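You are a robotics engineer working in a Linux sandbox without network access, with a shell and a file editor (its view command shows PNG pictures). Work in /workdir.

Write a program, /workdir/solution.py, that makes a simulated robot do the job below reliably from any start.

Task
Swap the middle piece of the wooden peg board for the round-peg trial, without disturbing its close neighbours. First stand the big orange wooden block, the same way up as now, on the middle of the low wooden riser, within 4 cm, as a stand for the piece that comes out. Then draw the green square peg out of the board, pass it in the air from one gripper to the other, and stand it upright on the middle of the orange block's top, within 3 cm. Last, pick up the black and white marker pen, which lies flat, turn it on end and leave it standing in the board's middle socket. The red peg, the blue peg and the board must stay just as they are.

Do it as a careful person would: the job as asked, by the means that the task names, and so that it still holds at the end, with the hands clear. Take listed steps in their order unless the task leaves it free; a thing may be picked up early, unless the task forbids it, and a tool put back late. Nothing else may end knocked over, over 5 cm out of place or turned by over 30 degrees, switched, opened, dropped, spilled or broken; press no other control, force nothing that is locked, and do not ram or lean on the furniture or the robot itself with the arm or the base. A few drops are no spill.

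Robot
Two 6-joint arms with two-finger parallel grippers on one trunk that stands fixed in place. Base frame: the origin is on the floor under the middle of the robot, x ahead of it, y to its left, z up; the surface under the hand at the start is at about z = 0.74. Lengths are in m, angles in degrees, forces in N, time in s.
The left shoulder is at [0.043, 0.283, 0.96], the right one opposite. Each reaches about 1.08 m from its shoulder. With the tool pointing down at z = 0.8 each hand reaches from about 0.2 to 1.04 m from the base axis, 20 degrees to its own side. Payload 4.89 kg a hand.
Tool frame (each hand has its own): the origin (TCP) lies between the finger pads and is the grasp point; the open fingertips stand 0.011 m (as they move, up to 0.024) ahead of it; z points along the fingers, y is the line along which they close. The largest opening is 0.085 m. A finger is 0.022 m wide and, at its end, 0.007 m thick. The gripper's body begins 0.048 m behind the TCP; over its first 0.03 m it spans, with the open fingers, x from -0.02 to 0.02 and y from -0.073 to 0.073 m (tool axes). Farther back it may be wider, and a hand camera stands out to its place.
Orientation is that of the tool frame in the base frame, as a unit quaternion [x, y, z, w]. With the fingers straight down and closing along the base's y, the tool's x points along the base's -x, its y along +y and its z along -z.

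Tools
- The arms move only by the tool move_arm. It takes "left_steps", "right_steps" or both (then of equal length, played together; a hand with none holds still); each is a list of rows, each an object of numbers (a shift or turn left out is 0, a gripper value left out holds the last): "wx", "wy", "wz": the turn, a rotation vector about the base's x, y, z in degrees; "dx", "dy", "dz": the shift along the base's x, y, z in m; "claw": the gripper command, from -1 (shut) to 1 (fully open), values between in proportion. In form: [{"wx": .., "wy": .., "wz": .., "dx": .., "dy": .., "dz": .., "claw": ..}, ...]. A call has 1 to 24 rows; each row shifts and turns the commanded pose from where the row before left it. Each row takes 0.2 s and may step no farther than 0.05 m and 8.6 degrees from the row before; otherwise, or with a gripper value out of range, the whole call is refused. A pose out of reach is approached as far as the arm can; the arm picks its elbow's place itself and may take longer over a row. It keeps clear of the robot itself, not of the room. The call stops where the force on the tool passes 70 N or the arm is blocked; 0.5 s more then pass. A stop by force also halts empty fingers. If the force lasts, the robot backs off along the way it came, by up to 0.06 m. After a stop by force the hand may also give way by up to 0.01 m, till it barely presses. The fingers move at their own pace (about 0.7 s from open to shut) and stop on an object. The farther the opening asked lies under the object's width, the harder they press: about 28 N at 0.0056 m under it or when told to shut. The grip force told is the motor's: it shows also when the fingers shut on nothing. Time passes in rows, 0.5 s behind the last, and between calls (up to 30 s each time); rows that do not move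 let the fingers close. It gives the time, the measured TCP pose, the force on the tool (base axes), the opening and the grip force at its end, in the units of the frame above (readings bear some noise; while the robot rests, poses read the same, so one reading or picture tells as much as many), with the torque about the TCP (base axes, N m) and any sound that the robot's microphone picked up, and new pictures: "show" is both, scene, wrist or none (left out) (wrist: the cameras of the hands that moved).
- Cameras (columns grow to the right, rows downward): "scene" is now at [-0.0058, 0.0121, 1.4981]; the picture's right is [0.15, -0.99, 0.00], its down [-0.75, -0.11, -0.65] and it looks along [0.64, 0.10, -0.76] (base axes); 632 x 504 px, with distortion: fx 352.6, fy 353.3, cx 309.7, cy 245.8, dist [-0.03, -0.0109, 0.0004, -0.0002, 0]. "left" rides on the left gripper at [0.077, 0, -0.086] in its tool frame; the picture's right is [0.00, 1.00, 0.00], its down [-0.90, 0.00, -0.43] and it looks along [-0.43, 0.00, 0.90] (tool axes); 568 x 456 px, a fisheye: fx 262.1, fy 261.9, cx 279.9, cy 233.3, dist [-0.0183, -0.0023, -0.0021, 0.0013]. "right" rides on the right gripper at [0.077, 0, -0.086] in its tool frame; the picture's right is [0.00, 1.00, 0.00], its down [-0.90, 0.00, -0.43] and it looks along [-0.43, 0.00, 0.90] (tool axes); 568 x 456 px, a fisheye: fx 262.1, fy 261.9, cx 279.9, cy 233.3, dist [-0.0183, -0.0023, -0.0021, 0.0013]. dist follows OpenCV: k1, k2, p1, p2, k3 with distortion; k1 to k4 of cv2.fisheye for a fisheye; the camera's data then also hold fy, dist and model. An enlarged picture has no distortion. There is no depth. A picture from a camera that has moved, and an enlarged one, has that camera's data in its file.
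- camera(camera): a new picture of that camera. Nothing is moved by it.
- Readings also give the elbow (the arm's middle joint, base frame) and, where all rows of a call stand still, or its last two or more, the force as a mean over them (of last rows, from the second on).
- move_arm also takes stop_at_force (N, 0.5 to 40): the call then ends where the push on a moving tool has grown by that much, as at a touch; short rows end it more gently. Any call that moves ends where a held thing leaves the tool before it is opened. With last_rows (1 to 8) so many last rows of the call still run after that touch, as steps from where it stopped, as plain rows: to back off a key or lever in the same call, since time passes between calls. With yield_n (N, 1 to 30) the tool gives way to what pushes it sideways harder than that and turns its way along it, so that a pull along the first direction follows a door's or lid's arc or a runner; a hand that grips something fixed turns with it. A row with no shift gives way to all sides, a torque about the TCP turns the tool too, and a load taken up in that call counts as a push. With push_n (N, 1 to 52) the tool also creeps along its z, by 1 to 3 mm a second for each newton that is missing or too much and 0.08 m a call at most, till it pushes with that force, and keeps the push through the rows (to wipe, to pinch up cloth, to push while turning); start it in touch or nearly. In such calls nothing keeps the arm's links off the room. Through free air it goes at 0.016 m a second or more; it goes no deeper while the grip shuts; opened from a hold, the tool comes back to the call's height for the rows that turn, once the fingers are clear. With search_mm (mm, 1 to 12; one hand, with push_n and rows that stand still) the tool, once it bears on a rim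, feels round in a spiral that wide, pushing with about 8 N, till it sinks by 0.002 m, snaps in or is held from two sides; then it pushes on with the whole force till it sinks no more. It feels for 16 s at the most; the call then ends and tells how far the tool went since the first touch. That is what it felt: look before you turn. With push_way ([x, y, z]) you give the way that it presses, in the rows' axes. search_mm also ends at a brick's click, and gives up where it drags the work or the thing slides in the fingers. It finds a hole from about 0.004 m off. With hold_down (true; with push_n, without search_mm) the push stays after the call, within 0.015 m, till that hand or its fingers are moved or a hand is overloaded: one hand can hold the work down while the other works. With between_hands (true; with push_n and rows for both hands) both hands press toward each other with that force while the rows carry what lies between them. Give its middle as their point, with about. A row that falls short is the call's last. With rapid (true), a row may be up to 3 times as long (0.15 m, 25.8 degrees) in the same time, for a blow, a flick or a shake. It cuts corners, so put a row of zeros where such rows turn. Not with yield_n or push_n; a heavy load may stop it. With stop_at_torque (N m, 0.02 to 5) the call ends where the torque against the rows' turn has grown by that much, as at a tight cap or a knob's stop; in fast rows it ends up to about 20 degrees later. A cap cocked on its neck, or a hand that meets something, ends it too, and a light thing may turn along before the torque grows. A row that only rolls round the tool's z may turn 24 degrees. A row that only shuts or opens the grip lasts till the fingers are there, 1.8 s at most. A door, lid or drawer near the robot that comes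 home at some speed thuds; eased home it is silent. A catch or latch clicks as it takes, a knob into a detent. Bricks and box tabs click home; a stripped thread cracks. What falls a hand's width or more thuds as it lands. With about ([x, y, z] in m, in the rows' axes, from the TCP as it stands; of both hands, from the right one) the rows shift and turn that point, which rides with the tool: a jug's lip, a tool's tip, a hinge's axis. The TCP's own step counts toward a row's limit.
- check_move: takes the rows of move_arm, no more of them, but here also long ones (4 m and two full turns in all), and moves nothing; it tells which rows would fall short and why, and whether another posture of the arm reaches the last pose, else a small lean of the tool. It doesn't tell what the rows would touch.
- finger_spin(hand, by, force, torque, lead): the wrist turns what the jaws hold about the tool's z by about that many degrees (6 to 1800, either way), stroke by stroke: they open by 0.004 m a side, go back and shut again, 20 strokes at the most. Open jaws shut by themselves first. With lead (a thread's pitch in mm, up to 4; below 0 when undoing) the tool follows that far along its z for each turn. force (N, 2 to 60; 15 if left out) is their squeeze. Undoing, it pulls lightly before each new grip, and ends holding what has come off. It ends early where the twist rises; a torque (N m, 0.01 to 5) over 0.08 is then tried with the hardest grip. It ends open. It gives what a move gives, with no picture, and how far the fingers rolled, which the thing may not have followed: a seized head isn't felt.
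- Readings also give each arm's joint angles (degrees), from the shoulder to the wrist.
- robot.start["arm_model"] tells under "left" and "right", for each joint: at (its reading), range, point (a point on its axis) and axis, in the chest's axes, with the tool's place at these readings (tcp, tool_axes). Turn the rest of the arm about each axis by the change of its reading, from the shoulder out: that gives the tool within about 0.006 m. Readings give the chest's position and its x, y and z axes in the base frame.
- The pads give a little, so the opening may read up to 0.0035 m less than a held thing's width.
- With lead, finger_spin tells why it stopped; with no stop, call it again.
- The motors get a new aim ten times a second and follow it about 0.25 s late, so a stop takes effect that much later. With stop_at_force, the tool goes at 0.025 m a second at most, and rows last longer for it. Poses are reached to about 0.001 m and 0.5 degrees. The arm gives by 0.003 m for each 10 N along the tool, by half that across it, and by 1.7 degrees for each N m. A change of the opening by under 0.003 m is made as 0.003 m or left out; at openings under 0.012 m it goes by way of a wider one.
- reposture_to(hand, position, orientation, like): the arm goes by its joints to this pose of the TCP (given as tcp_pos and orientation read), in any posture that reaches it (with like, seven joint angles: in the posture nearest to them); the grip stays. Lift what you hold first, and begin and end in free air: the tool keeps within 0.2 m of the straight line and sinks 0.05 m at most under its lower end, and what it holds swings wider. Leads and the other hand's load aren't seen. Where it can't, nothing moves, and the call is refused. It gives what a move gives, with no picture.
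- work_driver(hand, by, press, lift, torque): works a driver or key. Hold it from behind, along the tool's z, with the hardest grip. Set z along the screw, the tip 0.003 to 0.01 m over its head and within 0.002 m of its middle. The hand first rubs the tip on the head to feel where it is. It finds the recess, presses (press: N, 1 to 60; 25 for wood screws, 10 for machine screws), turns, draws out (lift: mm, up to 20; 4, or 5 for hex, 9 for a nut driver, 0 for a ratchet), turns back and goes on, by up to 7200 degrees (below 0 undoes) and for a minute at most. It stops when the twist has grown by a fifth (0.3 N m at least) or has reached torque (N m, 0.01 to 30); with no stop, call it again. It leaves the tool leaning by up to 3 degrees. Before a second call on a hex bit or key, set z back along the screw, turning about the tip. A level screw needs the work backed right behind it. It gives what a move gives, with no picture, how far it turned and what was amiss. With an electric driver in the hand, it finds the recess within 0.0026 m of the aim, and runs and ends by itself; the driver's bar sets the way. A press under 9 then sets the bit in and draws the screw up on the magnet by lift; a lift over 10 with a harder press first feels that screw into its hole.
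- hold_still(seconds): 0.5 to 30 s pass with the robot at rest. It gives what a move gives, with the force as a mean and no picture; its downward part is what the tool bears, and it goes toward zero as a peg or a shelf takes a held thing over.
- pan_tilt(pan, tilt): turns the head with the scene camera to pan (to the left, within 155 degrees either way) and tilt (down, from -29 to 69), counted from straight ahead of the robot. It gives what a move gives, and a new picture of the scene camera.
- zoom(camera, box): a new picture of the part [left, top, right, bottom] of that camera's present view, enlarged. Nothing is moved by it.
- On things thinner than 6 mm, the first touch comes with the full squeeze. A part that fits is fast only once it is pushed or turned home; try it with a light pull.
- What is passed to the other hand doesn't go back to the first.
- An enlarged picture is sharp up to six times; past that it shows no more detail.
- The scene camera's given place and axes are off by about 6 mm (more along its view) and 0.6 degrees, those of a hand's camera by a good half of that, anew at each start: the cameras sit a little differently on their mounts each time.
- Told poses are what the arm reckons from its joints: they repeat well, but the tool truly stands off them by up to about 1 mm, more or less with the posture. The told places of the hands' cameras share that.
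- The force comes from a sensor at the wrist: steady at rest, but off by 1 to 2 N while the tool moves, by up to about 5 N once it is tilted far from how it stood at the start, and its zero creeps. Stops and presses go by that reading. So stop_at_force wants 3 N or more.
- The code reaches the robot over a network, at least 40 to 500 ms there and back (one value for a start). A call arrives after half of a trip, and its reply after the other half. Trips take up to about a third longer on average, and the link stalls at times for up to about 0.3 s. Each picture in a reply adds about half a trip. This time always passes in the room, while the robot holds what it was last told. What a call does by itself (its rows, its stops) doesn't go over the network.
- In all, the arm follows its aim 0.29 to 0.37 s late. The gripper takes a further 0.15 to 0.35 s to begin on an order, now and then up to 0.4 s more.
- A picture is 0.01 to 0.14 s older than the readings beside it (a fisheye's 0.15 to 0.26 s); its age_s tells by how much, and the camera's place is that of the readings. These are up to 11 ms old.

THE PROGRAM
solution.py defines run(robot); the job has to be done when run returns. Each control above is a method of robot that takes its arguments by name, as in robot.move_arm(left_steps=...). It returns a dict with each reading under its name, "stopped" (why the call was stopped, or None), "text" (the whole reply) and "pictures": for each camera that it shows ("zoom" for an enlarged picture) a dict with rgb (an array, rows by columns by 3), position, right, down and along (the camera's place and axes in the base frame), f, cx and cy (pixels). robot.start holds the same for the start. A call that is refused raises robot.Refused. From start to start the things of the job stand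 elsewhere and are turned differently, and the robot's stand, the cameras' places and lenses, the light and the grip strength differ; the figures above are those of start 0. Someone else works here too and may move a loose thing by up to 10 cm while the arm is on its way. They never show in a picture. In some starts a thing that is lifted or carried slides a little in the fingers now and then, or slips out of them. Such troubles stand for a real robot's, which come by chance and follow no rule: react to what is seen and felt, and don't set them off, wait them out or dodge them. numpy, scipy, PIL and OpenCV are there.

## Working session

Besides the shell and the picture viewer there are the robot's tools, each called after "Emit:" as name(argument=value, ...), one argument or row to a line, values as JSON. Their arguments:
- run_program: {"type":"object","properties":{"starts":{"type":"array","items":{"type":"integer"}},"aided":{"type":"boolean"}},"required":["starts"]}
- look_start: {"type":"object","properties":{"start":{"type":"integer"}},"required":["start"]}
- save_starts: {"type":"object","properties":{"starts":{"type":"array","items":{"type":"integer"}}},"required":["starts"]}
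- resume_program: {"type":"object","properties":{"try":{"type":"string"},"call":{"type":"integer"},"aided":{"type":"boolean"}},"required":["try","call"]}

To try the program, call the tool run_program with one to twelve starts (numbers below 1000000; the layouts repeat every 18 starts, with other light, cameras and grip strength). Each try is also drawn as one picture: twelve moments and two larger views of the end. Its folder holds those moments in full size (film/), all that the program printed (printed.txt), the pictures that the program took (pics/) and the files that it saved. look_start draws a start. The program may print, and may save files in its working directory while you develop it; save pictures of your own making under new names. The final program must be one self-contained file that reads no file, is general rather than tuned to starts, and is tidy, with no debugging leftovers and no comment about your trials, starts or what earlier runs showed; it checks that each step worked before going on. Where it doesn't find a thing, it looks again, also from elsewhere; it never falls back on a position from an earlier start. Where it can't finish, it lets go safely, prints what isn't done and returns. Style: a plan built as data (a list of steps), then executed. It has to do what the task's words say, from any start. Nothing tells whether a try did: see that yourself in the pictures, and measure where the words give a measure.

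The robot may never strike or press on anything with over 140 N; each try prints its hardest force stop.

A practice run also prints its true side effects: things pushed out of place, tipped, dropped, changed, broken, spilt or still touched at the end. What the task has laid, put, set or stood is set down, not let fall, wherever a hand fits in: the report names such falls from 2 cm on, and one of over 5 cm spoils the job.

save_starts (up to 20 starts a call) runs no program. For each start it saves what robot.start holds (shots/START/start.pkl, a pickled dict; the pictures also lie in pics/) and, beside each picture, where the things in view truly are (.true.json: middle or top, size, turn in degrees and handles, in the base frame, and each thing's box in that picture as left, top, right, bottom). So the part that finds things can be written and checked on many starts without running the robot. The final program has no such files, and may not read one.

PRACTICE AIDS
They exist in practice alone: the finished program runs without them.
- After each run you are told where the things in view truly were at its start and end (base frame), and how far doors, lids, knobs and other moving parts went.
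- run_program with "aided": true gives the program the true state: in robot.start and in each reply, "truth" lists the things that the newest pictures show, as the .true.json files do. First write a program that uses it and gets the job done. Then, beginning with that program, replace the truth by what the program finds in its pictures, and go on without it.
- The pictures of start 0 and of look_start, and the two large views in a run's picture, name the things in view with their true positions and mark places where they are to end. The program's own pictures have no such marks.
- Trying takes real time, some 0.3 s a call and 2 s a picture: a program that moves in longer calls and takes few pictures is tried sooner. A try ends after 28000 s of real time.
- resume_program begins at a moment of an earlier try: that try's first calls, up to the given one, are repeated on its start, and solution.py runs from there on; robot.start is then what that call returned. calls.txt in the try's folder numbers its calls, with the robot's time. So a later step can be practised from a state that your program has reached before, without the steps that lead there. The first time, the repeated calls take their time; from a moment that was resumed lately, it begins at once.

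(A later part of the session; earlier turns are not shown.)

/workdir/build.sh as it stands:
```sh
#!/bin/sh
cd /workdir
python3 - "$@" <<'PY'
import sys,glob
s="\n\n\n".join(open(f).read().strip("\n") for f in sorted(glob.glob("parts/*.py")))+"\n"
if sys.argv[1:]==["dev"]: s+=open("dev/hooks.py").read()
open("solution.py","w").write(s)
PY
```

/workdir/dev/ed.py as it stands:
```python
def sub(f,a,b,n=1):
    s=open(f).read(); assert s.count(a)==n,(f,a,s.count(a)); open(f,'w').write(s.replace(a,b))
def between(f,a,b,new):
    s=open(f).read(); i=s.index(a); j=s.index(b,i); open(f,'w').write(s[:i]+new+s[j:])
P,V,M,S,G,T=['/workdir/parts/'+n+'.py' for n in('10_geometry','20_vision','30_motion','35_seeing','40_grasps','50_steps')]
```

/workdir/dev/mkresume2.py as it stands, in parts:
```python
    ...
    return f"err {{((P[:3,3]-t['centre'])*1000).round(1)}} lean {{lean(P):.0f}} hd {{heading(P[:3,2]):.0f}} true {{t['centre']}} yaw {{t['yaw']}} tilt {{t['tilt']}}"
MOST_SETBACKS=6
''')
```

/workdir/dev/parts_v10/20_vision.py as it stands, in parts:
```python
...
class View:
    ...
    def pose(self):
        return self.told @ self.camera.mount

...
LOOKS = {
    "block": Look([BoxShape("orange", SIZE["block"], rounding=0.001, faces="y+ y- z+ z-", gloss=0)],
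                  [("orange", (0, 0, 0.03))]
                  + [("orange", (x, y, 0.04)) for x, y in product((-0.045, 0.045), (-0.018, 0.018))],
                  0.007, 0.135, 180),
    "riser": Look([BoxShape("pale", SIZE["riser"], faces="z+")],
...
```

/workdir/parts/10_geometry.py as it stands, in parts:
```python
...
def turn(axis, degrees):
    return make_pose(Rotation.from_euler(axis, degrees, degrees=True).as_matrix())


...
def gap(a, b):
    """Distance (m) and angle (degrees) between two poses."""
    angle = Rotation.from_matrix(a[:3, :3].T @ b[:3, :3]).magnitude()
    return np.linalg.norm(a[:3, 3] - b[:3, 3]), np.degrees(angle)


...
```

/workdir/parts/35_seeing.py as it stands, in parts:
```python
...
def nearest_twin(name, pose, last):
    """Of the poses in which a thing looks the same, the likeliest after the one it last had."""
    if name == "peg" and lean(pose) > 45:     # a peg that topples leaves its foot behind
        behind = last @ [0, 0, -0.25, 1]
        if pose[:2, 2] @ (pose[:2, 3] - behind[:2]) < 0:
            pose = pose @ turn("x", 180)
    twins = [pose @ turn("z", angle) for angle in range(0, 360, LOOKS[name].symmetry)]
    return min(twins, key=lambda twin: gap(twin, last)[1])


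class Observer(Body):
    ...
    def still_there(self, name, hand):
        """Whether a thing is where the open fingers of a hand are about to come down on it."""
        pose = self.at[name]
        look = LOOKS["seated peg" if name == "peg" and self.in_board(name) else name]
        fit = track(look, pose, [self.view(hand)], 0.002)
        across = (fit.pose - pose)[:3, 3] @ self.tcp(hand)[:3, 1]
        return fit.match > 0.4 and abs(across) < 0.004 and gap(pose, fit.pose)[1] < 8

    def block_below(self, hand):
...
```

```bash
cd /workdir && python3 - <<'E'
exec(open('dev/ed.py').read())
sub(S,'''    twins = [pose @ turn("z", angle) for angle in range(0, 360, LOOKS[name].symmetry)]
''','''    spins_unseen = name == "pen" and abs(pose[2, 2]) > 0.5
    twins = [pose @ turn("z", angle) for angle in range(0, 360, 1 if spins_unseen else LOOKS[name].symmetry)]
''')
sub(S,'''        return fit.match > 0.4 and abs(across) < 0.004 and gap(pose, fit.pose)[1] < 8
''','''        return fit.match > 0.4 and abs(across) < 0.004 and gap(pose, nearest_twin(name, fit.pose, pose))[1] < 8
''')
E
sed -i 's/MOST_SETBACKS=6/MOST_SETBACKS=2/' dev/mkresume2.py; python3 dev/mkresume2.py 1007
```

```text
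(no output)
```

Emit:
resume_program(
  try="028_start1007",
  call=480,
  aided=true,
)

```text
start 1007: the program ran to its end; ended at 1303 s after 96 calls; force stops 0; side effects: none; picture: runs/031_start1007/film.png
truly, at the start (base frame, m): wooden block middle [0.439, 0.254, 0.786], turned 13.0 degrees; wooden riser top [0.996, 0.062, 0.813], turned -90.0 degrees; green square peg middle [0.68, 0.201, 0.794], turned -90.0 degrees; marker pen middle [0.534, 0.413, 0.749], turned -111.0 degrees; middle peg socket top [0.68, 0.201, 0.752], turned -90.0 degrees; red square peg middle [0.68, 0.271, 0.794], turned -90.0 degrees; blue square peg middle [0.68, 0.131, 0.794], turned -90.0 degrees; thin hex key middle [0.575, 0.74, 0.741], turned 97.0 degrees
truly, at the end (base frame, m): wooden block middle [0.997, 0.062, 0.859], turned -50.0 degrees; wooden riser top [0.996, 0.062, 0.813], turned -90.0 degrees; green square peg middle [0.997, 0.061, 0.948], turned -90.0 degrees; marker pen middle [0.68, 0.202, 0.819], turned -135.0 degrees; middle peg socket top [0.68, 0.199, 0.752], turned -90.0 degrees; red square peg middle [0.68, 0.269, 0.794], turned -90.0 degrees; blue square peg middle [0.68, 0.13, 0.794], turned -91.0 degrees; thin hex key middle [0.575, 0.74, 0.741], turned 97.0 degrees
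```

```bash
cd /workdir; grep -v '^\s*$' runs/031*/printed.txt | cut -c1-190 | tail -n +7 | head -40
```

```text
1148.7 spot board True err [ 0.8  1.3 -0.1] true tilt 0 m 1.00
       in socket [0.6508 0.1631 0.8034] lean 130.8 match 0.48
1160.3 spot pen True err [-0.6  0.4  0.6] lean 0 hd 26 true [0.5, 0.303, 0.807] yaw -154.0 tilt 90 m 0.11/0.20/0.10
1160.3 choose_grip pen left [ 0.494  0.287  0.82  70.586  0.075 44.925] False None | lean 0 hd 26
1211.9 spot pen True err [-0.9 -2.4  0.7] lean 0 hd 13 true [0.5, 0.303, 0.807] yaw -154.0 tilt 90 m 0.39/0.27/0.01
1220.3 still_there pen True m 0.82
1227.4 grasp left pen True 0.0168
   at grasp [0.5, 0.303, 0.808] 90 -161.0 F [0.8, -0.2, -1.1] [0.68, 0.13, 0.794]
1232.6 check_grip left pen slid 2.2 lean 2.5 err [ 0.1 -0.6  0.6] lean 2 hd 59 true [0.5, 0.303, 0.837] yaw -83.0 tilt 90 m 0.30
1232.6 choose_place pen [ 0.681  0.181  0.831 89.869 -0.353 47.273]
1241.7 check_grip left pen slid 0.6 lean 2.1 err [ 1.1 -0.   0.8] lean 2 hd -90 true [0.68, 0.2, 0.874] yaw -103.0 tilt 88 m 0.60
1252.0   stopped: put stopped in row 11 (left hand): the force on the tool changed by as much as was asked; the 
       in socket [0.6809 0.1989 0.8206] lean 1.1 match 0.42
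       in socket [0.6837 0.203  0.818 ] lean 5.3 match 0.98
       in socket [0.6803 0.2011 0.8202] lean 1.6 match 0.90
1271.0 spot pen True err [ 0.3 -0.9  1.2] lean 2 hd 11 true [0.68, 0.202, 0.819] yaw -135.0 tilt 90 m 0.90/0.25/0.41
1271.0 spot block True err [ 3.8 -0.7 -0.6] true tilt 0 m 0.88/0.88
       in socket [0.6802 0.201  0.8187] lean 4.8 match 0.95
The job is done.
..........
```

```bash
cd /workdir && cp -r parts dev/parts_v11 && ./build.sh && md5sum solution.py && awk 'length>120' solution.py | wc -l && grep -n -i -E "hook|truth|pickle|debug|open\(" solution.py | head; python3 -m pyflakes solution.py 2>&1 | head -3; timeout 300 python3 dev/fake.py 0 7 2>&1 | tail -5
```

```text
0948c277b7a547558e37ed6033e9e7d2  solution.py
0
python3.13: No module named pyflakes
== 0 The job is done.
    g:bR [-52.  -0.] sl29 [ 0.39 -0.15  0.81] 4s | p:bR [-70.  -0.] sl51 [ 0.82 -0.19  0.88] 0s | g:pR [-90. -12.] sl50 [ 0.51 -0.05  0.83] 2s | m:rR [ 20. -12.] sl35 [0.56 0.2  0.89] 0s | p:pL [-50.  65.] sl52 [ 0.81 -0.18  0.94] 0s | g:pL [-84. -45.] sl32 [0.56 0.39 0.77] 2s | p:pL [-90.  45.] sl36 [ 0.51 -0.03  0.83] hid False clr 0.022 0s calls 102 clock 151 cpu 12.1
== 7 The job is done.
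    g:bL [ 13. -44.] sl57 [0.44 0.23 0.83] 1s | p:bL [130. -44.] sl27 [1.   0.04 0.9 ] 0s | g:pR [-90. -12.] sl45 [0.68 0.18 0.83] 1s | m:rR [-80. -12.] sl32 [ 0.4  -0.16  0.89] 0s | p:pL [-50.  65.] sl37 [0.99 0.05 0.94] 0s | g:pL [-21. -45.] sl47 [0.42 0.48 0.77] 1s | p:pL [-90.  45.] sl34 [0.68 0.2  0.83] hid False clr 0.022 0s calls 107 clock 168 cpu 6.1
```

Emit:
run_program(
  starts=[1012,1013,1014,1015,1016,1017,1018,1019,1020,1021,1022,1023],
)

```text
start 1012: the program ran to its end; ended at 503 s after 235 calls; force stops 0; side effects: none; picture: runs/032_start1012/film.png
truly, at the start (base frame, m): wooden block middle [0.301, -0.088, 0.786], turned 48.0 degrees; wooden riser top [0.896, -0.163, 0.813], turned -90.0 degrees; green square peg middle [0.58, -0.025, 0.794], turned -90.0 degrees; marker pen middle [0.281, 0.228, 0.749], turned -155.0 degrees; middle peg socket top [0.58, -0.025, 0.752], turned -90.0 degrees; red square peg middle [0.58, 0.045, 0.794], turned -90.0 degrees; blue square peg middle [0.58, -0.095, 0.794], turned -90.0 degrees; loose 5 mm hex key middle [0.725, 0.321, 0.742], turned -65.0 degrees; 4 mm hex key middle [0.828, 0.343, 0.749], turned -101.0 degrees; dark hex key middle [0.666, 0.453, 0.741], turned 15.0 degrees; 6 mm hex key middle [0.832, 0.344, 0.749], turned -101.0 degrees; 7 mm hex key middle [0.836, 0.35, 0.746], turned -101.0 degrees; hex key holder middle [0.874, 0.36, 0.755], turned -101.0 degrees; 8 mm hex key middle [0.843, 0.361, 0.747], turned -101.0 degrees; black parts bin middle [0.937, 0.529, 0.815], turned -91.0 degrees; wooden riser middle [0.896, -0.163, 0.776], turned -90.0 degrees
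truly, at the end (base frame, m): wooden block middle [0.896, -0.163, 0.859], turned -140.0 degrees; wooden riser top [0.896, -0.163, 0.813], turned -90.0 degrees; green square peg middle [0.895, -0.164, 0.948], turned -150.0 degrees; marker pen middle [0.581, -0.024, 0.819], turned -96.0 degrees; middle peg socket top [0.58, -0.025, 0.752], turned -90.0 degrees; red square peg middle [0.58, 0.045, 0.794], turned -90.0 degrees; blue square peg middle [0.58, -0.095, 0.794], turned -90.0 degrees; thin hex key middle [0.475, 0.54, 0.741], turned 97.0 degrees; dark hex key middle [0.666, 0.453, 0.741], turned 15.0 degrees
truly, parts that move: socket screw turns from 0 (shut) to 270 (open) degrees: 0 at the start, 0 to 0 on the way, 0 at the end
pick up the orange block: the block is not where it was
The job is done.

start 1013: the program ran to its end; ended at 535 s after 265 calls; force stops 0; side effects: none; picture: runs/032_start1013/film.png
truly, at the start (base frame, m): wooden block middle [0.316, -0.05, 0.786], turned 57.0 degrees; wooden riser top [0.815, -0.138, 0.813], turned -90.0 degrees; green square peg middle [0.499, 0.0, 0.794], turned -90.0 degrees; marker pen middle [0.369, 0.351, 0.749], turned -110.0 degrees; middle peg socket top [0.499, 0.0, 0.752], turned -90.0 degrees; red square peg middle [0.499, 0.07, 0.794], turned -90.0 degrees; blue square peg middle [0.499, -0.07, 0.794], turned -90.0 degrees; peg board middle [0.499, 0.0, 0.761], turned -90.0 degrees; wooden riser middle [0.815, -0.138, 0.776], turned -90.0 degrees
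truly, at the end (base frame, m): wooden block middle [0.815, -0.137, 0.859], turned 30.0 degrees; green square peg middle [0.816, -0.137, 0.948], turned -160.0 degrees; marker pen middle [0.498, 0.0, 0.819], turned -84.0 degrees; middle peg socket top [0.499, 0.0, 0.752], turned -90.0 degrees; red square peg middle [0.499, 0.07, 0.794], turned -90.0 degrees; blue square peg middle [0.499, -0.07, 0.794], turned -90.0 degrees; thin hex key middle [0.475, 0.64, 0.741], turned 97.0 degrees; dark hex key middle [0.666, 0.553, 0.741], turned 15.0 degrees
stand the pen in the middle socket: the pen slipped out of the left hand
stand the pen in the middle socket: the pen slipped out of the right hand
The job is done.

start 1014: the program ran to its end; ended at 789 s after 404 calls; force stops 0; side effects: none; picture: runs/032_start1014/film.png
truly, at the start (base frame, m): wooden block middle [0.354, -0.042, 0.786], turned 61.0 degrees; wooden riser top [0.946, -0.168, 0.813], turned -90.0 degrees; green square peg middle [0.63, -0.03, 0.794], turned -90.0 degrees; marker pen middle [0.425, 0.209, 0.749], turned 125.0 degrees; middle peg socket top [0.63, -0.03, 0.752], turned -90.0 degrees; red square peg middle [0.63, 0.04, 0.794], turned -90.0 degrees; blue square peg middle [0.63, -0.1, 0.794], turned -90.0 degrees; loose 5 mm hex key middle [0.775, 0.321, 0.742], turned -65.0 degrees; dark hex key middle [0.716, 0.453, 0.741], turned 15.0 degrees; 4 mm hex key middle [0.878, 0.343, 0.749], turned -101.0 degrees; 6 mm hex key middle [0.882, 0.344, 0.749], turned -101.0 degrees; 7 mm hex key middle [0.886, 0.35, 0.746], turned -101.0 degrees; 8 mm hex key middle [0.893, 0.361, 0.747], turned -101.0 degrees; hex key holder middle [0.924, 0.36, 0.755],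 turned -101.0 degrees; thin hex key middle [0.525, 0.54, 0.741], turned 97.0 degrees
truly, at the end (base frame, m): wooden block middle [0.945, -0.166, 0.859], turned 40.0 degrees; wooden riser top [0.946, -0.168, 0.813], turned -90.0 degrees; green square peg middle [0.946, -0.167, 0.948], turned 141.0 degrees; marker pen middle [0.631, -0.03, 0.819], turned -96.0 degrees; middle peg socket top [0.63, -0.03, 0.752], turned -90.0 degrees; red square peg middle [0.63, 0.04, 0.794], turned -90.0 degrees; blue square peg middle [0.63, -0.1, 0.794], turned -90.0 degrees
truly, parts that move: socket screw turns from 0 (shut) to 270 (open) degrees: 0 at the start, 0 to 0 on the way, 0 at the end
stand the block on the middle of the riser: the block slid in the fingers
stand the block on the middle of the riser: the block slid in the fingers
pick up the orange block: the block is not where it was
stand the block on the middle of the riser: the block slipped out of the right hand
stand the block on the middle of the riser: the block slipped out of the right hand
pass the peg to the other gripper: the peg slipped out of the left hand
The job is done.

start 1015: the program ran to its end; ended at 464 s after 227 calls; force stops 0; side effects: none; picture: runs/032_start1015/film.png
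truly, at the start (base frame, m): wooden block middle [0.439, 0.232, 0.786], turned 13.0 degrees; wooden riser top [0.996, 0.04, 0.813], turned -90.0 degrees; green square peg middle [0.68, 0.179, 0.794], turned -90.0 degrees; marker pen middle [0.409, 0.489, 0.749], turned 159.0 degrees; middle peg socket top [0.68, 0.179, 0.752], turned -90.0 degrees; red square peg middle [0.68, 0.249, 0.794], turned -90.0 degrees; blue square peg middle [0.68, 0.109, 0.794], turned -90.0 degrees; peg board middle [0.68, 0.179, 0.761], turned -90.0 degrees; thin hex key middle [0.575, 0.64, 0.741], turned 97.0 degrees
truly, at the end (base frame, m): wooden block middle [0.994, 0.04, 0.859], turned 130.0 degrees; wooden riser top [0.996, 0.04, 0.813], turned -90.0 degrees; green square peg middle [0.996, 0.04, 0.948], turned -49.0 degrees; marker pen middle [0.682, 0.178, 0.819], turned -95.0 degrees; middle peg socket top [0.68, 0.179, 0.752], turned -90.0 degrees; red square peg middle [0.68, 0.249, 0.794], turned -90.0 degrees; blue square peg middle [0.68, 0.109, 0.794], turned -90.0 degrees; thin hex key middle [0.575, 0.64, 0.741], turned 97.0 degrees
The job is done.

start 1016: the program ran to its end; ended at 416 s after 226 calls; force stops 0; side effects: none; picture: runs/032_start1016/film.png
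truly, at the start (base frame, m): wooden block middle [0.439, 0.293, 0.786], turned 13.0 degrees; wooden riser top [0.996, 0.101, 0.813], turned -90.0 degrees; green square peg middle [0.68, 0.24, 0.794], turned -90.0 degrees; marker pen middle [0.441, 0.595, 0.749], turned 90.0 degrees; middle peg socket top [0.68, 0.24, 0.752], turned -90.0 degrees; red square peg middle [0.68, 0.31, 0.794], turned -90.0 degrees; blue square peg middle [0.68, 0.17, 0.794], turned -90.0 degrees; thin hex key middle [0.575, 0.69, 0.741], turned 97.0 degrees
truly, at the end (base frame, m): wooden block middle [0.994, 0.1, 0.859], turned 130.0 degrees; wooden riser top [0.996, 0.101, 0.813], turned -90.0 degrees; green square peg middle [0.993, 0.1, 0.948], turned -30.0 degrees; marker pen middle [0.68, 0.24, 0.819], turned -87.0 degrees; middle peg socket top [0.68, 0.24, 0.752], turned -90.0 degrees; red square peg middle [0.68, 0.31, 0.794], turned -90.0 degrees; blue square peg middle [0.68, 0.17, 0.794], turned -90.0 degrees
The job is done.

start 1017: the program ran to its end; ended at 737 s after 446 calls; force stops 0; side effects: block tipped; block was dropped, not set down; wooden block was let fall 9 cm into its place; picture: runs/032_start1017/film.png
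truly, at the start (base frame, m): wooden block middle [0.465, -0.16, 0.786], turned -102.0 degrees; wooden riser top [0.874, -0.288, 0.813], turned -90.0 degrees; green square peg middle [0.558, -0.15, 0.794], turned -90.0 degrees; marker pen middle [0.448, 0.261, 0.749], turned -128.0 degrees; middle peg socket top [0.558, -0.15, 0.752], turned -90.0 degrees; red square peg middle [0.558, -0.08, 0.794], turned -90.0 degrees; blue square peg middle [0.558, -0.22, 0.794], turned -90.0 degrees; peg board middle [0.558, -0.15, 0.761], turned -90.0 degrees; wooden riser middle [0.874, -0.288, 0.776], turned -90.0 degrees
truly, at the end (base frame, m): wooden block middle [0.63, -0.36, 0.767], turned -89.0 degrees; wooden riser top [0.874, -0.288, 0.813], turned -90.0 degrees; green square peg middle [0.558, -0.15, 0.794], turned -90.0 degrees; marker pen middle [0.448, 0.261, 0.749], turned -128.0 degrees; middle peg socket top [0.558, -0.15, 0.752], turned -90.0 degrees; red square peg middle [0.558, -0.08, 0.794], turned -90.0 degrees; blue square peg middle [0.558, -0.22, 0.794], turned -90.0 degrees; thin hex key middle [0.525, 0.49, 0.741], turned 97.0 degrees; socket screw middle [0.71, 0.67, 0.779], turned to 0.0 degrees (shut 0.0, open 270.0); wooden cube middle [0.61, 0.81, 0.765], turned -78.0 degrees
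truly, parts that move: socket screw turns from 0 (shut) to 270 (open) degrees: 0 at the start, 0 to 0 on the way, 0 at the end
pick up the orange block: the block slid in the fingers
stand the block on the middle of the riser: the block slipped out of the right hand
pick up the orange block: the block is nowhere to be seen
pick up the orange block: the block is nowhere to be seen
pick up the orange block: the block is nowhere to be seen
pick up the orange block: the block is nowhere to be seen
pick up the orange block: the block is nowhere to be seen
pick up the orange block: the block is nowhere to be seen
pick up the orange block: the block is nowhere to be seen
pick up the orange block: the block is nowhere to be seen
pick up the orange block: the block is nowhere to be seen
pick up the orange block: the block is nowhere to be seen
pick up the orange block: the block is nowhere to be seen
Not done: pick up the orange block; stand the block on the middle of the riser; draw the green peg out of the board; pass the peg to the other gripper; stand the peg on the middle of the block; pick up the marker pen; stand the pen in the middle socket; take the hands clear and check the result

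start 1018: the program ran to its end; ended at 448 s after 256 calls; force stops 0; side effects: none; picture: runs/032_start1018/film.png
truly, at the start (base frame, m): wooden block middle [0.384, -0.201, 0.786], turned -87.0 degrees; wooden riser top [0.946, -0.247, 0.813], turned -90.0 degrees; green square peg middle [0.63, -0.109, 0.794], turned -90.0 degrees; marker pen middle [0.348, 0.295, 0.749], turned 70.0 degrees; middle peg socket top [0.63, -0.109, 0.752], turned -90.0 degrees; red square peg middle [0.63, -0.039, 0.794], turned -90.0 degrees; blue square peg middle [0.63, -0.179, 0.794], turned -90.0 degrees; peg board middle [0.63, -0.109, 0.761], turned -90.0 degrees
truly, at the end (base frame, m): wooden block middle [0.946, -0.247, 0.859], turned -40.0 degrees; green square peg middle [0.947, -0.248, 0.948], turned 170.0 degrees; marker pen middle [0.63, -0.109, 0.819], turned -85.0 degrees; middle peg socket top [0.63, -0.109, 0.752], turned -90.0 degrees; red square peg middle [0.63, -0.039, 0.794], turned -90.0 degrees; blue square peg middle [0.63, -0.179, 0.794], turned -90.0 degrees; thin hex key middle [0.525, 0.59, 0.741], turned 97.0 degrees
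stand the block on the middle of the riser: the block slipped out of the right hand
pick up the orange block: the block is not where it was
The job is done.

start 1019: the program ran to its end; ended at 369 s after 212 calls; force stops 0; side effects: none; picture: runs/032_start1019/film.png
truly, at the start (base frame, m): wooden block middle [0.382, -0.145, 0.786], turned -55.0 degrees; wooden riser top [0.896, -0.22, 0.813], turned -90.0 degrees; green square peg middle [0.58, -0.082, 0.794], turned -90.0 degrees; marker pen middle [0.291, 0.241, 0.749], turned 177.0 degrees; middle peg socket top [0.58, -0.082, 0.752], turned -90.0 degrees; red square peg middle [0.58, -0.012, 0.794], turned -90.0 degrees; blue square peg middle [0.58, -0.152, 0.794], turned -90.0 degrees; loose 5 mm hex key middle [0.725, 0.222, 0.742], turned -65.0 degrees; dark hex key middle [0.666, 0.354, 0.741], turned 15.0 degrees; 4 mm hex key middle [0.828, 0.243, 0.749], turned -101.0 degrees; 6 mm hex key middle [0.832, 0.244, 0.749], turned -101.0 degrees; 7 mm hex key middle [0.835, 0.251, 0.746], turned -101.0 degrees; hex key holder middle [0.874, 0.26, 0.755], turned -101.0 degrees; 8 mm hex key middle [0.843, 0.261, 0.746], turned -101.0 degrees; peg board middle [0.58, -0.082, 0.761], turned -90.0 degrees; thin hex key middle [0.475, 0.44, 0.741], turned 97.0 degrees
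truly, at the end (base frame, m): wooden block middle [0.898, -0.219, 0.859], turned -30.0 degrees; green square peg middle [0.899, -0.219, 0.948], turned 170.0 degrees; marker pen middle [0.581, -0.082, 0.819], turned -97.0 degrees; middle peg socket top [0.58, -0.082, 0.752], turned -90.0 degrees; red square peg middle [0.58, -0.012, 0.794], turned -90.0 degrees; blue square peg middle [0.58, -0.152, 0.794], turned -90.0 degrees; thin hex key middle [0.475, 0.44, 0.741], turned 97.0 degrees; socket screw middle [0.66, 0.62, 0.779], turned to 0.0 degrees (shut 0.0, open 270.0); wooden cube middle [0.56, 0.76, 0.765], turned -78.0 degrees
truly, parts that move: socket screw turns from 0 (shut) to 270 (open) degrees: 0 at the start, 0 to 0 on the way, 0 at the end
The job is done.

start 1020: the program ran to its end; ended at 430 s after 256 calls; force stops 0; side effects: none; picture: runs/032_start1020/film.png
truly, at the start (base frame, m): wooden block middle [0.389, 0.275, 0.786], turned 13.0 degrees; wooden riser top [0.946, 0.083, 0.813], turned -90.0 degrees; green square peg middle [0.63, 0.222, 0.794], turned -90.0 degrees; marker pen middle [0.501, 0.393, 0.749], turned -126.0 degrees; middle peg socket top [0.63, 0.222, 0.752], turned -90.0 degrees; red square peg middle [0.63, 0.292, 0.794], turned -90.0 degrees; blue square peg middle [0.63, 0.152, 0.794], turned -90.0 degrees; thin hex key middle [0.525, 0.69, 0.741], turned 97.0 degrees; dark hex key middle [0.716, 0.603, 0.741], turned 15.0 degrees; loose 5 mm hex key middle [0.775, 0.471, 0.742], turned -65.0 degrees; peg board middle [0.63, 0.222, 0.761], turned -90.0 degrees
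truly, at the end (base frame, m): wooden block middle [0.944, 0.082, 0.859], turned 130.0 degrees; wooden riser top [0.946, 0.083, 0.813], turned -90.0 degrees; green square peg middle [0.945, 0.082, 0.948], turned -40.0 degrees; marker pen middle [0.629, 0.222, 0.819], turned -85.0 degrees; middle peg socket top [0.63, 0.222, 0.752], turned -90.0 degrees; red square peg middle [0.63, 0.292, 0.794], turned -90.0 degrees; blue square peg middle [0.63, 0.152, 0.794], turned -90.0 degrees
pick up the orange block: the block is not where it was
The job is done.

start 1021: the program ran to its end; ended at 392 s after 222 calls; force stops 0; side effects: none; picture: runs/032_start1021/film.png
truly, at the start (base frame, m): wooden block middle [0.345, -0.042, 0.786], turned 94.0 degrees; wooden riser top [0.996, -0.096, 0.813], turned -90.0 degrees; green square peg middle [0.68, 0.042, 0.794], turned -90.0 degrees; marker pen middle [0.556, 0.454, 0.749], turned 12.0 degrees; middle peg socket top [0.68, 0.042, 0.752], turned -90.0 degrees; red square peg middle [0.68, 0.112, 0.794], turned -90.0 degrees; blue square peg middle [0.68, -0.028, 0.794], turned -90.0 degrees; thin hex key middle [0.575, 0.54, 0.741], turned 97.0 degrees; peg board middle [0.68, 0.042, 0.761], turned -90.0 degrees; dark hex key middle [0.766, 0.453, 0.741], turned 15.0 degrees; loose 5 mm hex key middle [0.825, 0.321, 0.742], turned -65.0 degrees
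truly, at the end (base frame, m): wooden block middle [0.997, -0.095, 0.859], turned -130.0 degrees; wooden riser top [0.996, -0.096, 0.813], turned -90.0 degrees; green square peg middle [1.001, -0.096, 0.948], turned -141.0 degrees; marker pen middle [0.679, 0.042, 0.819], turned -85.0 degrees; middle peg socket top [0.68, 0.042, 0.752], turned -90.0 degrees; red square peg middle [0.68, 0.112, 0.794], turned -90.0 degrees; blue square peg middle [0.68, -0.028, 0.794], turned -90.0 degrees; thin hex key middle [0.575, 0.54, 0.741], turned 97.0 degrees
The job is done.

start 1022: the program ran to its end; ended at 369 s after 210 calls; force stops 0; side effects: none; picture: runs/032_start1022/film.png
truly, at the start (base frame, m): wooden block middle [0.472, -0.012, 0.786], turned -71.0 degrees; wooden riser top [0.946, 0.006, 0.813], turned -90.0 degrees; green square peg middle [0.63, 0.144, 0.794], turned -90.0 degrees; marker pen middle [0.347, 0.316, 0.749], turned 59.0 degrees; middle peg socket top [0.63, 0.144, 0.752], turned -90.0 degrees; red square peg middle [0.63, 0.214, 0.794], turned -90.0 degrees; blue square peg middle [0.63, 0.074, 0.794], turned -90.0 degrees; loose 5 mm hex key middle [0.775, 0.521, 0.742], turned -65.0 degrees; peg board middle [0.63, 0.144, 0.761], turned -90.0 degrees; dark hex key middle [0.716, 0.653, 0.741], turned 15.0 degrees; 4 mm hex key middle [0.878, 0.543, 0.749], turned -101.0 degrees; 6 mm hex key middle [0.882, 0.544, 0.749], turned -101.0 degrees; 7 mm hex key middle [0.886, 0.55, 0.746], turned -101.0 degrees; hex key holder middle [0.924, 0.56, 0.755], turned -101.0 degrees; 8 mm hex key middle [0.893, 0.561, 0.747], turned -101.0 degrees
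truly, at the end (base frame, m): wooden block middle [0.944, 0.005, 0.859], turned -50.0 degrees; wooden riser top [0.946, 0.006, 0.813], turned -90.0 degrees; green square peg middle [0.946, 0.005, 0.948], turned -40.0 degrees; marker pen middle [0.631, 0.143, 0.819], turned 95.0 degrees; middle peg socket top [0.63, 0.144, 0.752], turned -90.0 degrees; red square peg middle [0.63, 0.214, 0.794], turned -90.0 degrees; blue square peg middle [0.63, 0.074, 0.794], turned -90.0 degrees; thin hex key middle [0.525, 0.74, 0.741], turned 97.0 degrees
The job is done.

start 1023: the program ran to its end; ended at 882 s after 527 calls; force stops 0; side effects: block tipped; picture: runs/032_start1023/film.png
truly, at the start (base frame, m): wooden block middle [0.439, 0.244, 0.786], turned 13.0 degrees; wooden riser top [0.996, 0.052, 0.813], turned -90.0 degrees; green square peg middle [0.68, 0.191, 0.794], turned -90.0 degrees; marker pen middle [0.442, 0.575, 0.749], turned 42.0 degrees; middle peg socket top [0.68, 0.191, 0.752], turned -90.0 degrees; red square peg middle [0.68, 0.261, 0.794], turned -90.0 degrees; blue square peg middle [0.68, 0.121, 0.794], turned -90.0 degrees; thin hex key middle [0.575, 0.64, 0.741], turned 97.0 degrees
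truly, at the end (base frame, m): wooden block middle [0.723, -0.062, 0.767], turned 109.0 degrees; wooden riser top [0.996, 0.052, 0.813], turned -90.0 degrees; green square peg middle [0.68, 0.191, 0.794], turned -90.0 degrees; marker pen middle [0.442, 0.575, 0.749], turned 42.0 degrees; middle peg socket top [0.68, 0.191, 0.752], turned -90.0 degrees; red square peg middle [0.68, 0.261, 0.794], turned -90.0 degrees; blue square peg middle [0.68, 0.121, 0.794], turned -90.0 degrees; thin hex key middle [0.575, 0.64, 0.741], turned 97.0 degrees
stand the block on the middle of the riser: the block slipped out of the left hand
stand the block on the middle of the riser: the block slipped out of the left hand
stand the block on the middle of the riser: the block slipped out of the left hand
pick up the orange block: the block is not where it was
pick up the orange block: the block is not where it was
pick up the orange block: the block is not where it was
pick up the orange block: the block is not where it was
pick up the orange block: the block is not where it was
pick up the orange block: the block is not where it was
pick up the orange block: the block is not where it was
pick up the orange block: the block is not where it was
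pick up the orange block: the block is not where it was
pick up the orange block: the block is not where it was
Not done: pick up the orange block; stand the block on the middle of the riser; draw the green peg out of the board; pass the peg to the other gripper; stand the peg on the middle of the block; pick up the marker pen; stand the pen in the middle socket; take the hands clear and check the result
```

View /workdir/runs/032_start1017/film.png

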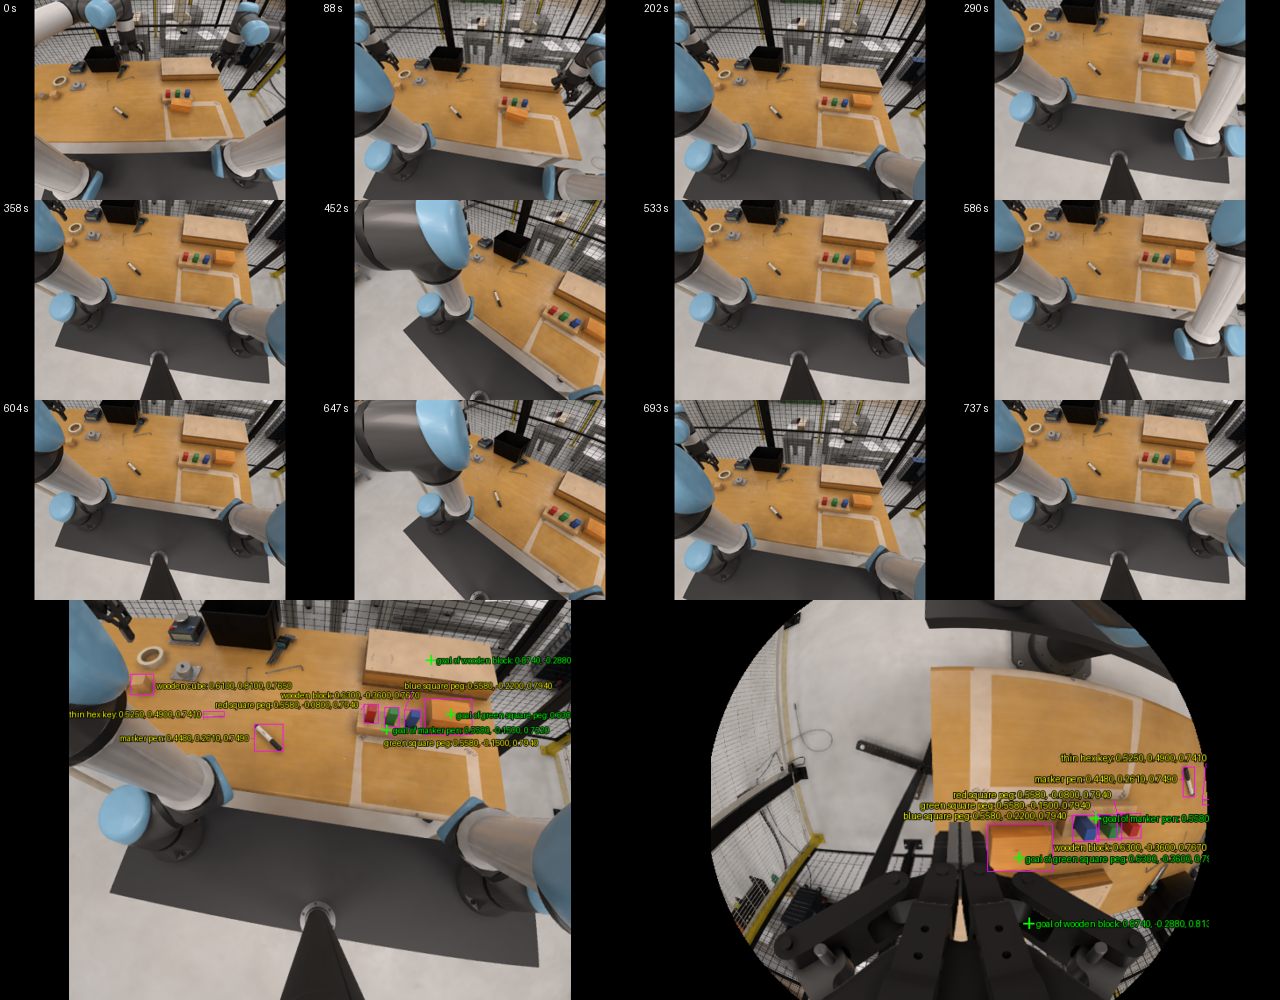

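View /workdir/runs/032_start1023/film.png

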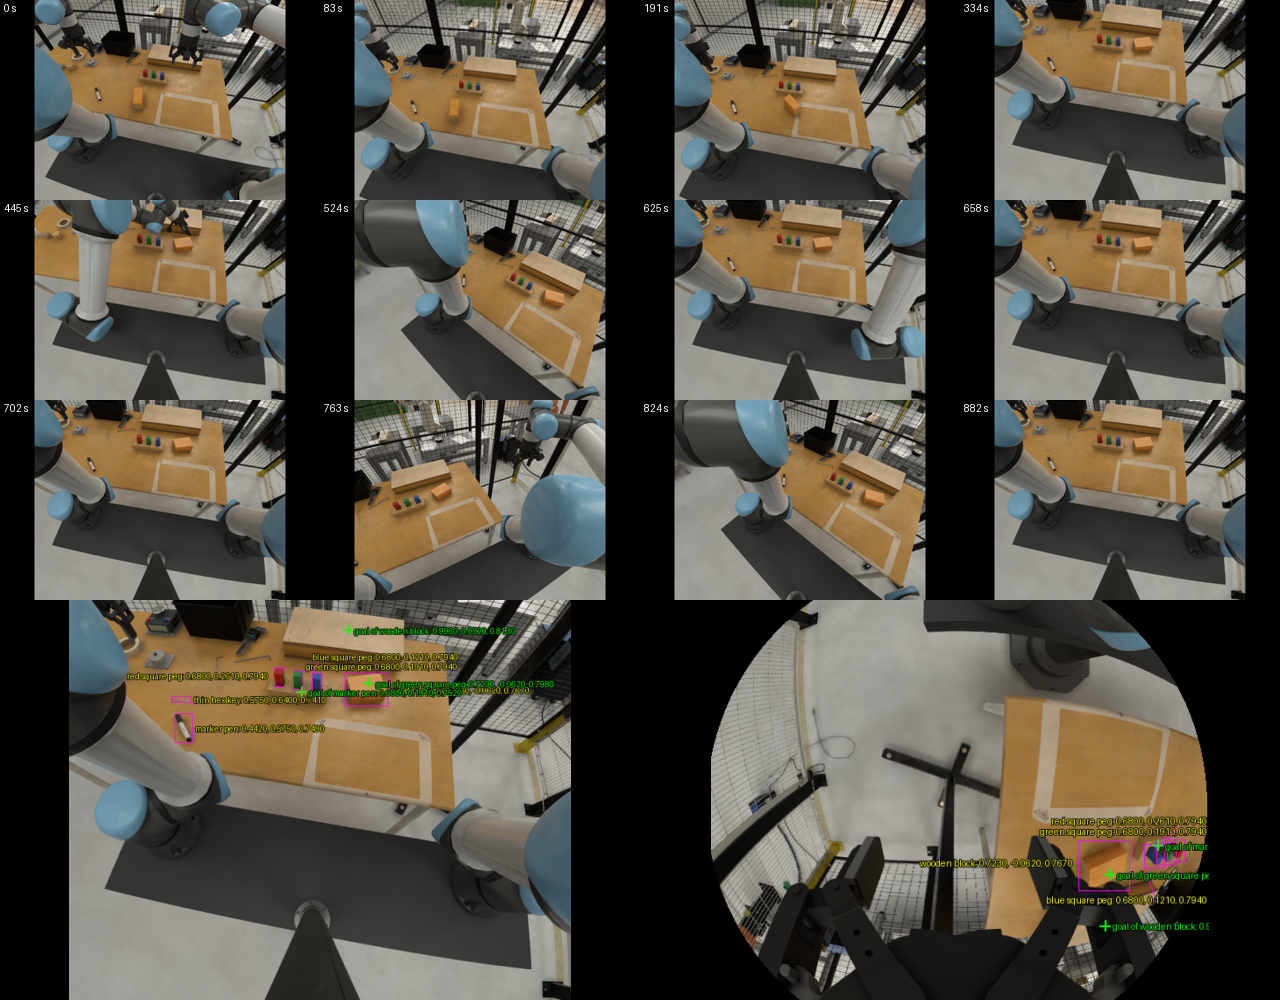

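```bash
cd /workdir; ls runs/032_start1017 runs/032_start1017/pics | head -80 | tr '\n' ' '; sed -n 60,175p runs/032_start1017/calls.txt | tr '\n' ';'
```

```text
runs/032_start1017: calls.txt film film.png pics printed.txt solution.py  runs/032_start1017/pics: 000_left.json 000_left.png 000_right.json 000_right.png 000_scene.json 000_scene.png 011_scene.json 011_scene.png 012_scene.json 012_scene.png 013_scene.json 013_scene.png 014_zoom.json 014_zoom.png 015_scene.json 015_scene.png 016_zoom.json 016_zoom.png 017_scene.json 017_scene.png 018_zoom.json 018_zoom.png 019_zoom.json 019_zoom.png 024_left.json 024_left.png 029_left.json 029_left.png 036_left.json 036_left.png 045_right.json 045_right.png 050_right.json 050_right.png 057_right.json 057_right.png 064_scene.json 064_scene.png 065_zoom.json 065_zoom.png 066_scene.json 066_scene.png 067_zoom.json 067_zoom.png 069_zoom.json 069_zoom.png 070_scene.json 070_scene.png 071_zoom.json 071_zoom.png 077_right.json 077_right.png 081_right.json 081_right.png 088_right.json 088_right.png 089_zoom.json 089_zoom.png 100_zoom.json 100_zoom.png 101_scene.json 101_scene.png 102_zoom.json 102_zoom.png 108_right.json 108_right.png 111_right.json 111_right.png 118_right.json 118_right.png 119_zoom.json 60 113.2 s check_move;61 117.6 s move_arm;62 118.7 s hold_still;63 118.9 s camera;64 121.6 s move_arm;65 122.8 s hold_still;66 123.0 s camera;67 125.5 s move_arm;68 127.7 s move_arm;69 128.9 s hold_still;70 131.7 s move_arm;71 132.8 s hold_still;72 133.0 s camera;73 133.3 s zoom;74 136.6 s move_arm;75 137.7 s hold_still;76 139.3 s move_arm;77 141.9 s move_arm;78 144.3 s move_arm;79 144.5 s check_move;80 148.8 s move_arm;81 150.0 s hold_still;82 150.2 s zoom;83 152.0 s pan_tilt;84 153.2 s zoom;85 158.6 s move_arm;86 158.8 s check_move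;87 162.6 s move_arm;88 163.7 s hold_still;89 163.9 s camera;90 166.7 s move_arm;91 167.8 s hold_still;92 168.0 s camera;93 170.8 s move_arm;94 173.0 s move_arm;95 174.1 s hold_still;96 176.3 s move_arm;97 177.5 s hold_still;98 177.6 s camera;99 177.9 s zoom;100 180.7 s check_move;101 186.1 s move_arm;102 190.5 s move_arm;103 191.7 s hold_still;104 194.1 s move_arm;105 194.2 s check_move;106 198.8 s move_arm;107 200.0 s hold_still;108 200.1 s zoom;109 201.8 s pan_tilt;110 204.0 s pan_tilt;111 206.8 s pan_tilt;112 207.8 s zoom;113 210.2 s pan_tilt;114 211.2 s check_move;115 213.7 s move_arm;116 214.9 s hold_still;117 215.0 s camera;118 215.3 s check_move;119 217.9 s move_arm;120 218.8 s check_move;121 222.0 s move_arm;122 223.4 s hold_still;123 223.5 s camera;124 223.8 s check_move;125 227.0 s move_arm;126 227.9 s check_move;127 231.4 s move_arm;128 232.6 s hold_still;129 232.8 s camera;130 233.1 s check_move;131 236.6 s move_arm;132 237.5 s check_move;133 241.7 s move_arm;134 242.8 s hold_still;135 243.0 s camera;136 243.3 s check_move;137 247.3 s move_arm;138 249.2 s hold_still;139 249.3 s zoom;140 251.4 s pan_tilt;141 253.6 s pan_tilt;142 256.3 s pan_tilt;143 257.2 s zoom;144 259.5 s pan_tilt;145 260.4 s check_move;146 262.9 s move_arm;147 264.1 s hold_still;148 264.2 s camera;149 264.5 s check_move;150 267.1 s move_arm;151 267.9 s check_move;152 271.1 s move_arm;153 272.2 s hold_still;154 272.4 s camera;155 272.7 s check_move;156 275.9 s move_arm;157 276.7 s check_move;158 280.5 s move_arm;159 281.6 s hold_still;160 281.8 s camera;161 282.1 s check_move;162 285.6 s move_arm;163 286.3 s check_move;164 290.4 s move_arm;165 291.6 s hold_still;166 291.7 s camera;167 292.0 s check_move;168 296.0 s move_arm;169 297.9 s hold_still;170 298.0 s zoom;171 300.1 s pan_tilt;172 302.4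 s pan_tilt;173 305.0 s pan_tilt;174 307.4 s pan_tilt;175 308.3 s zoom;
```

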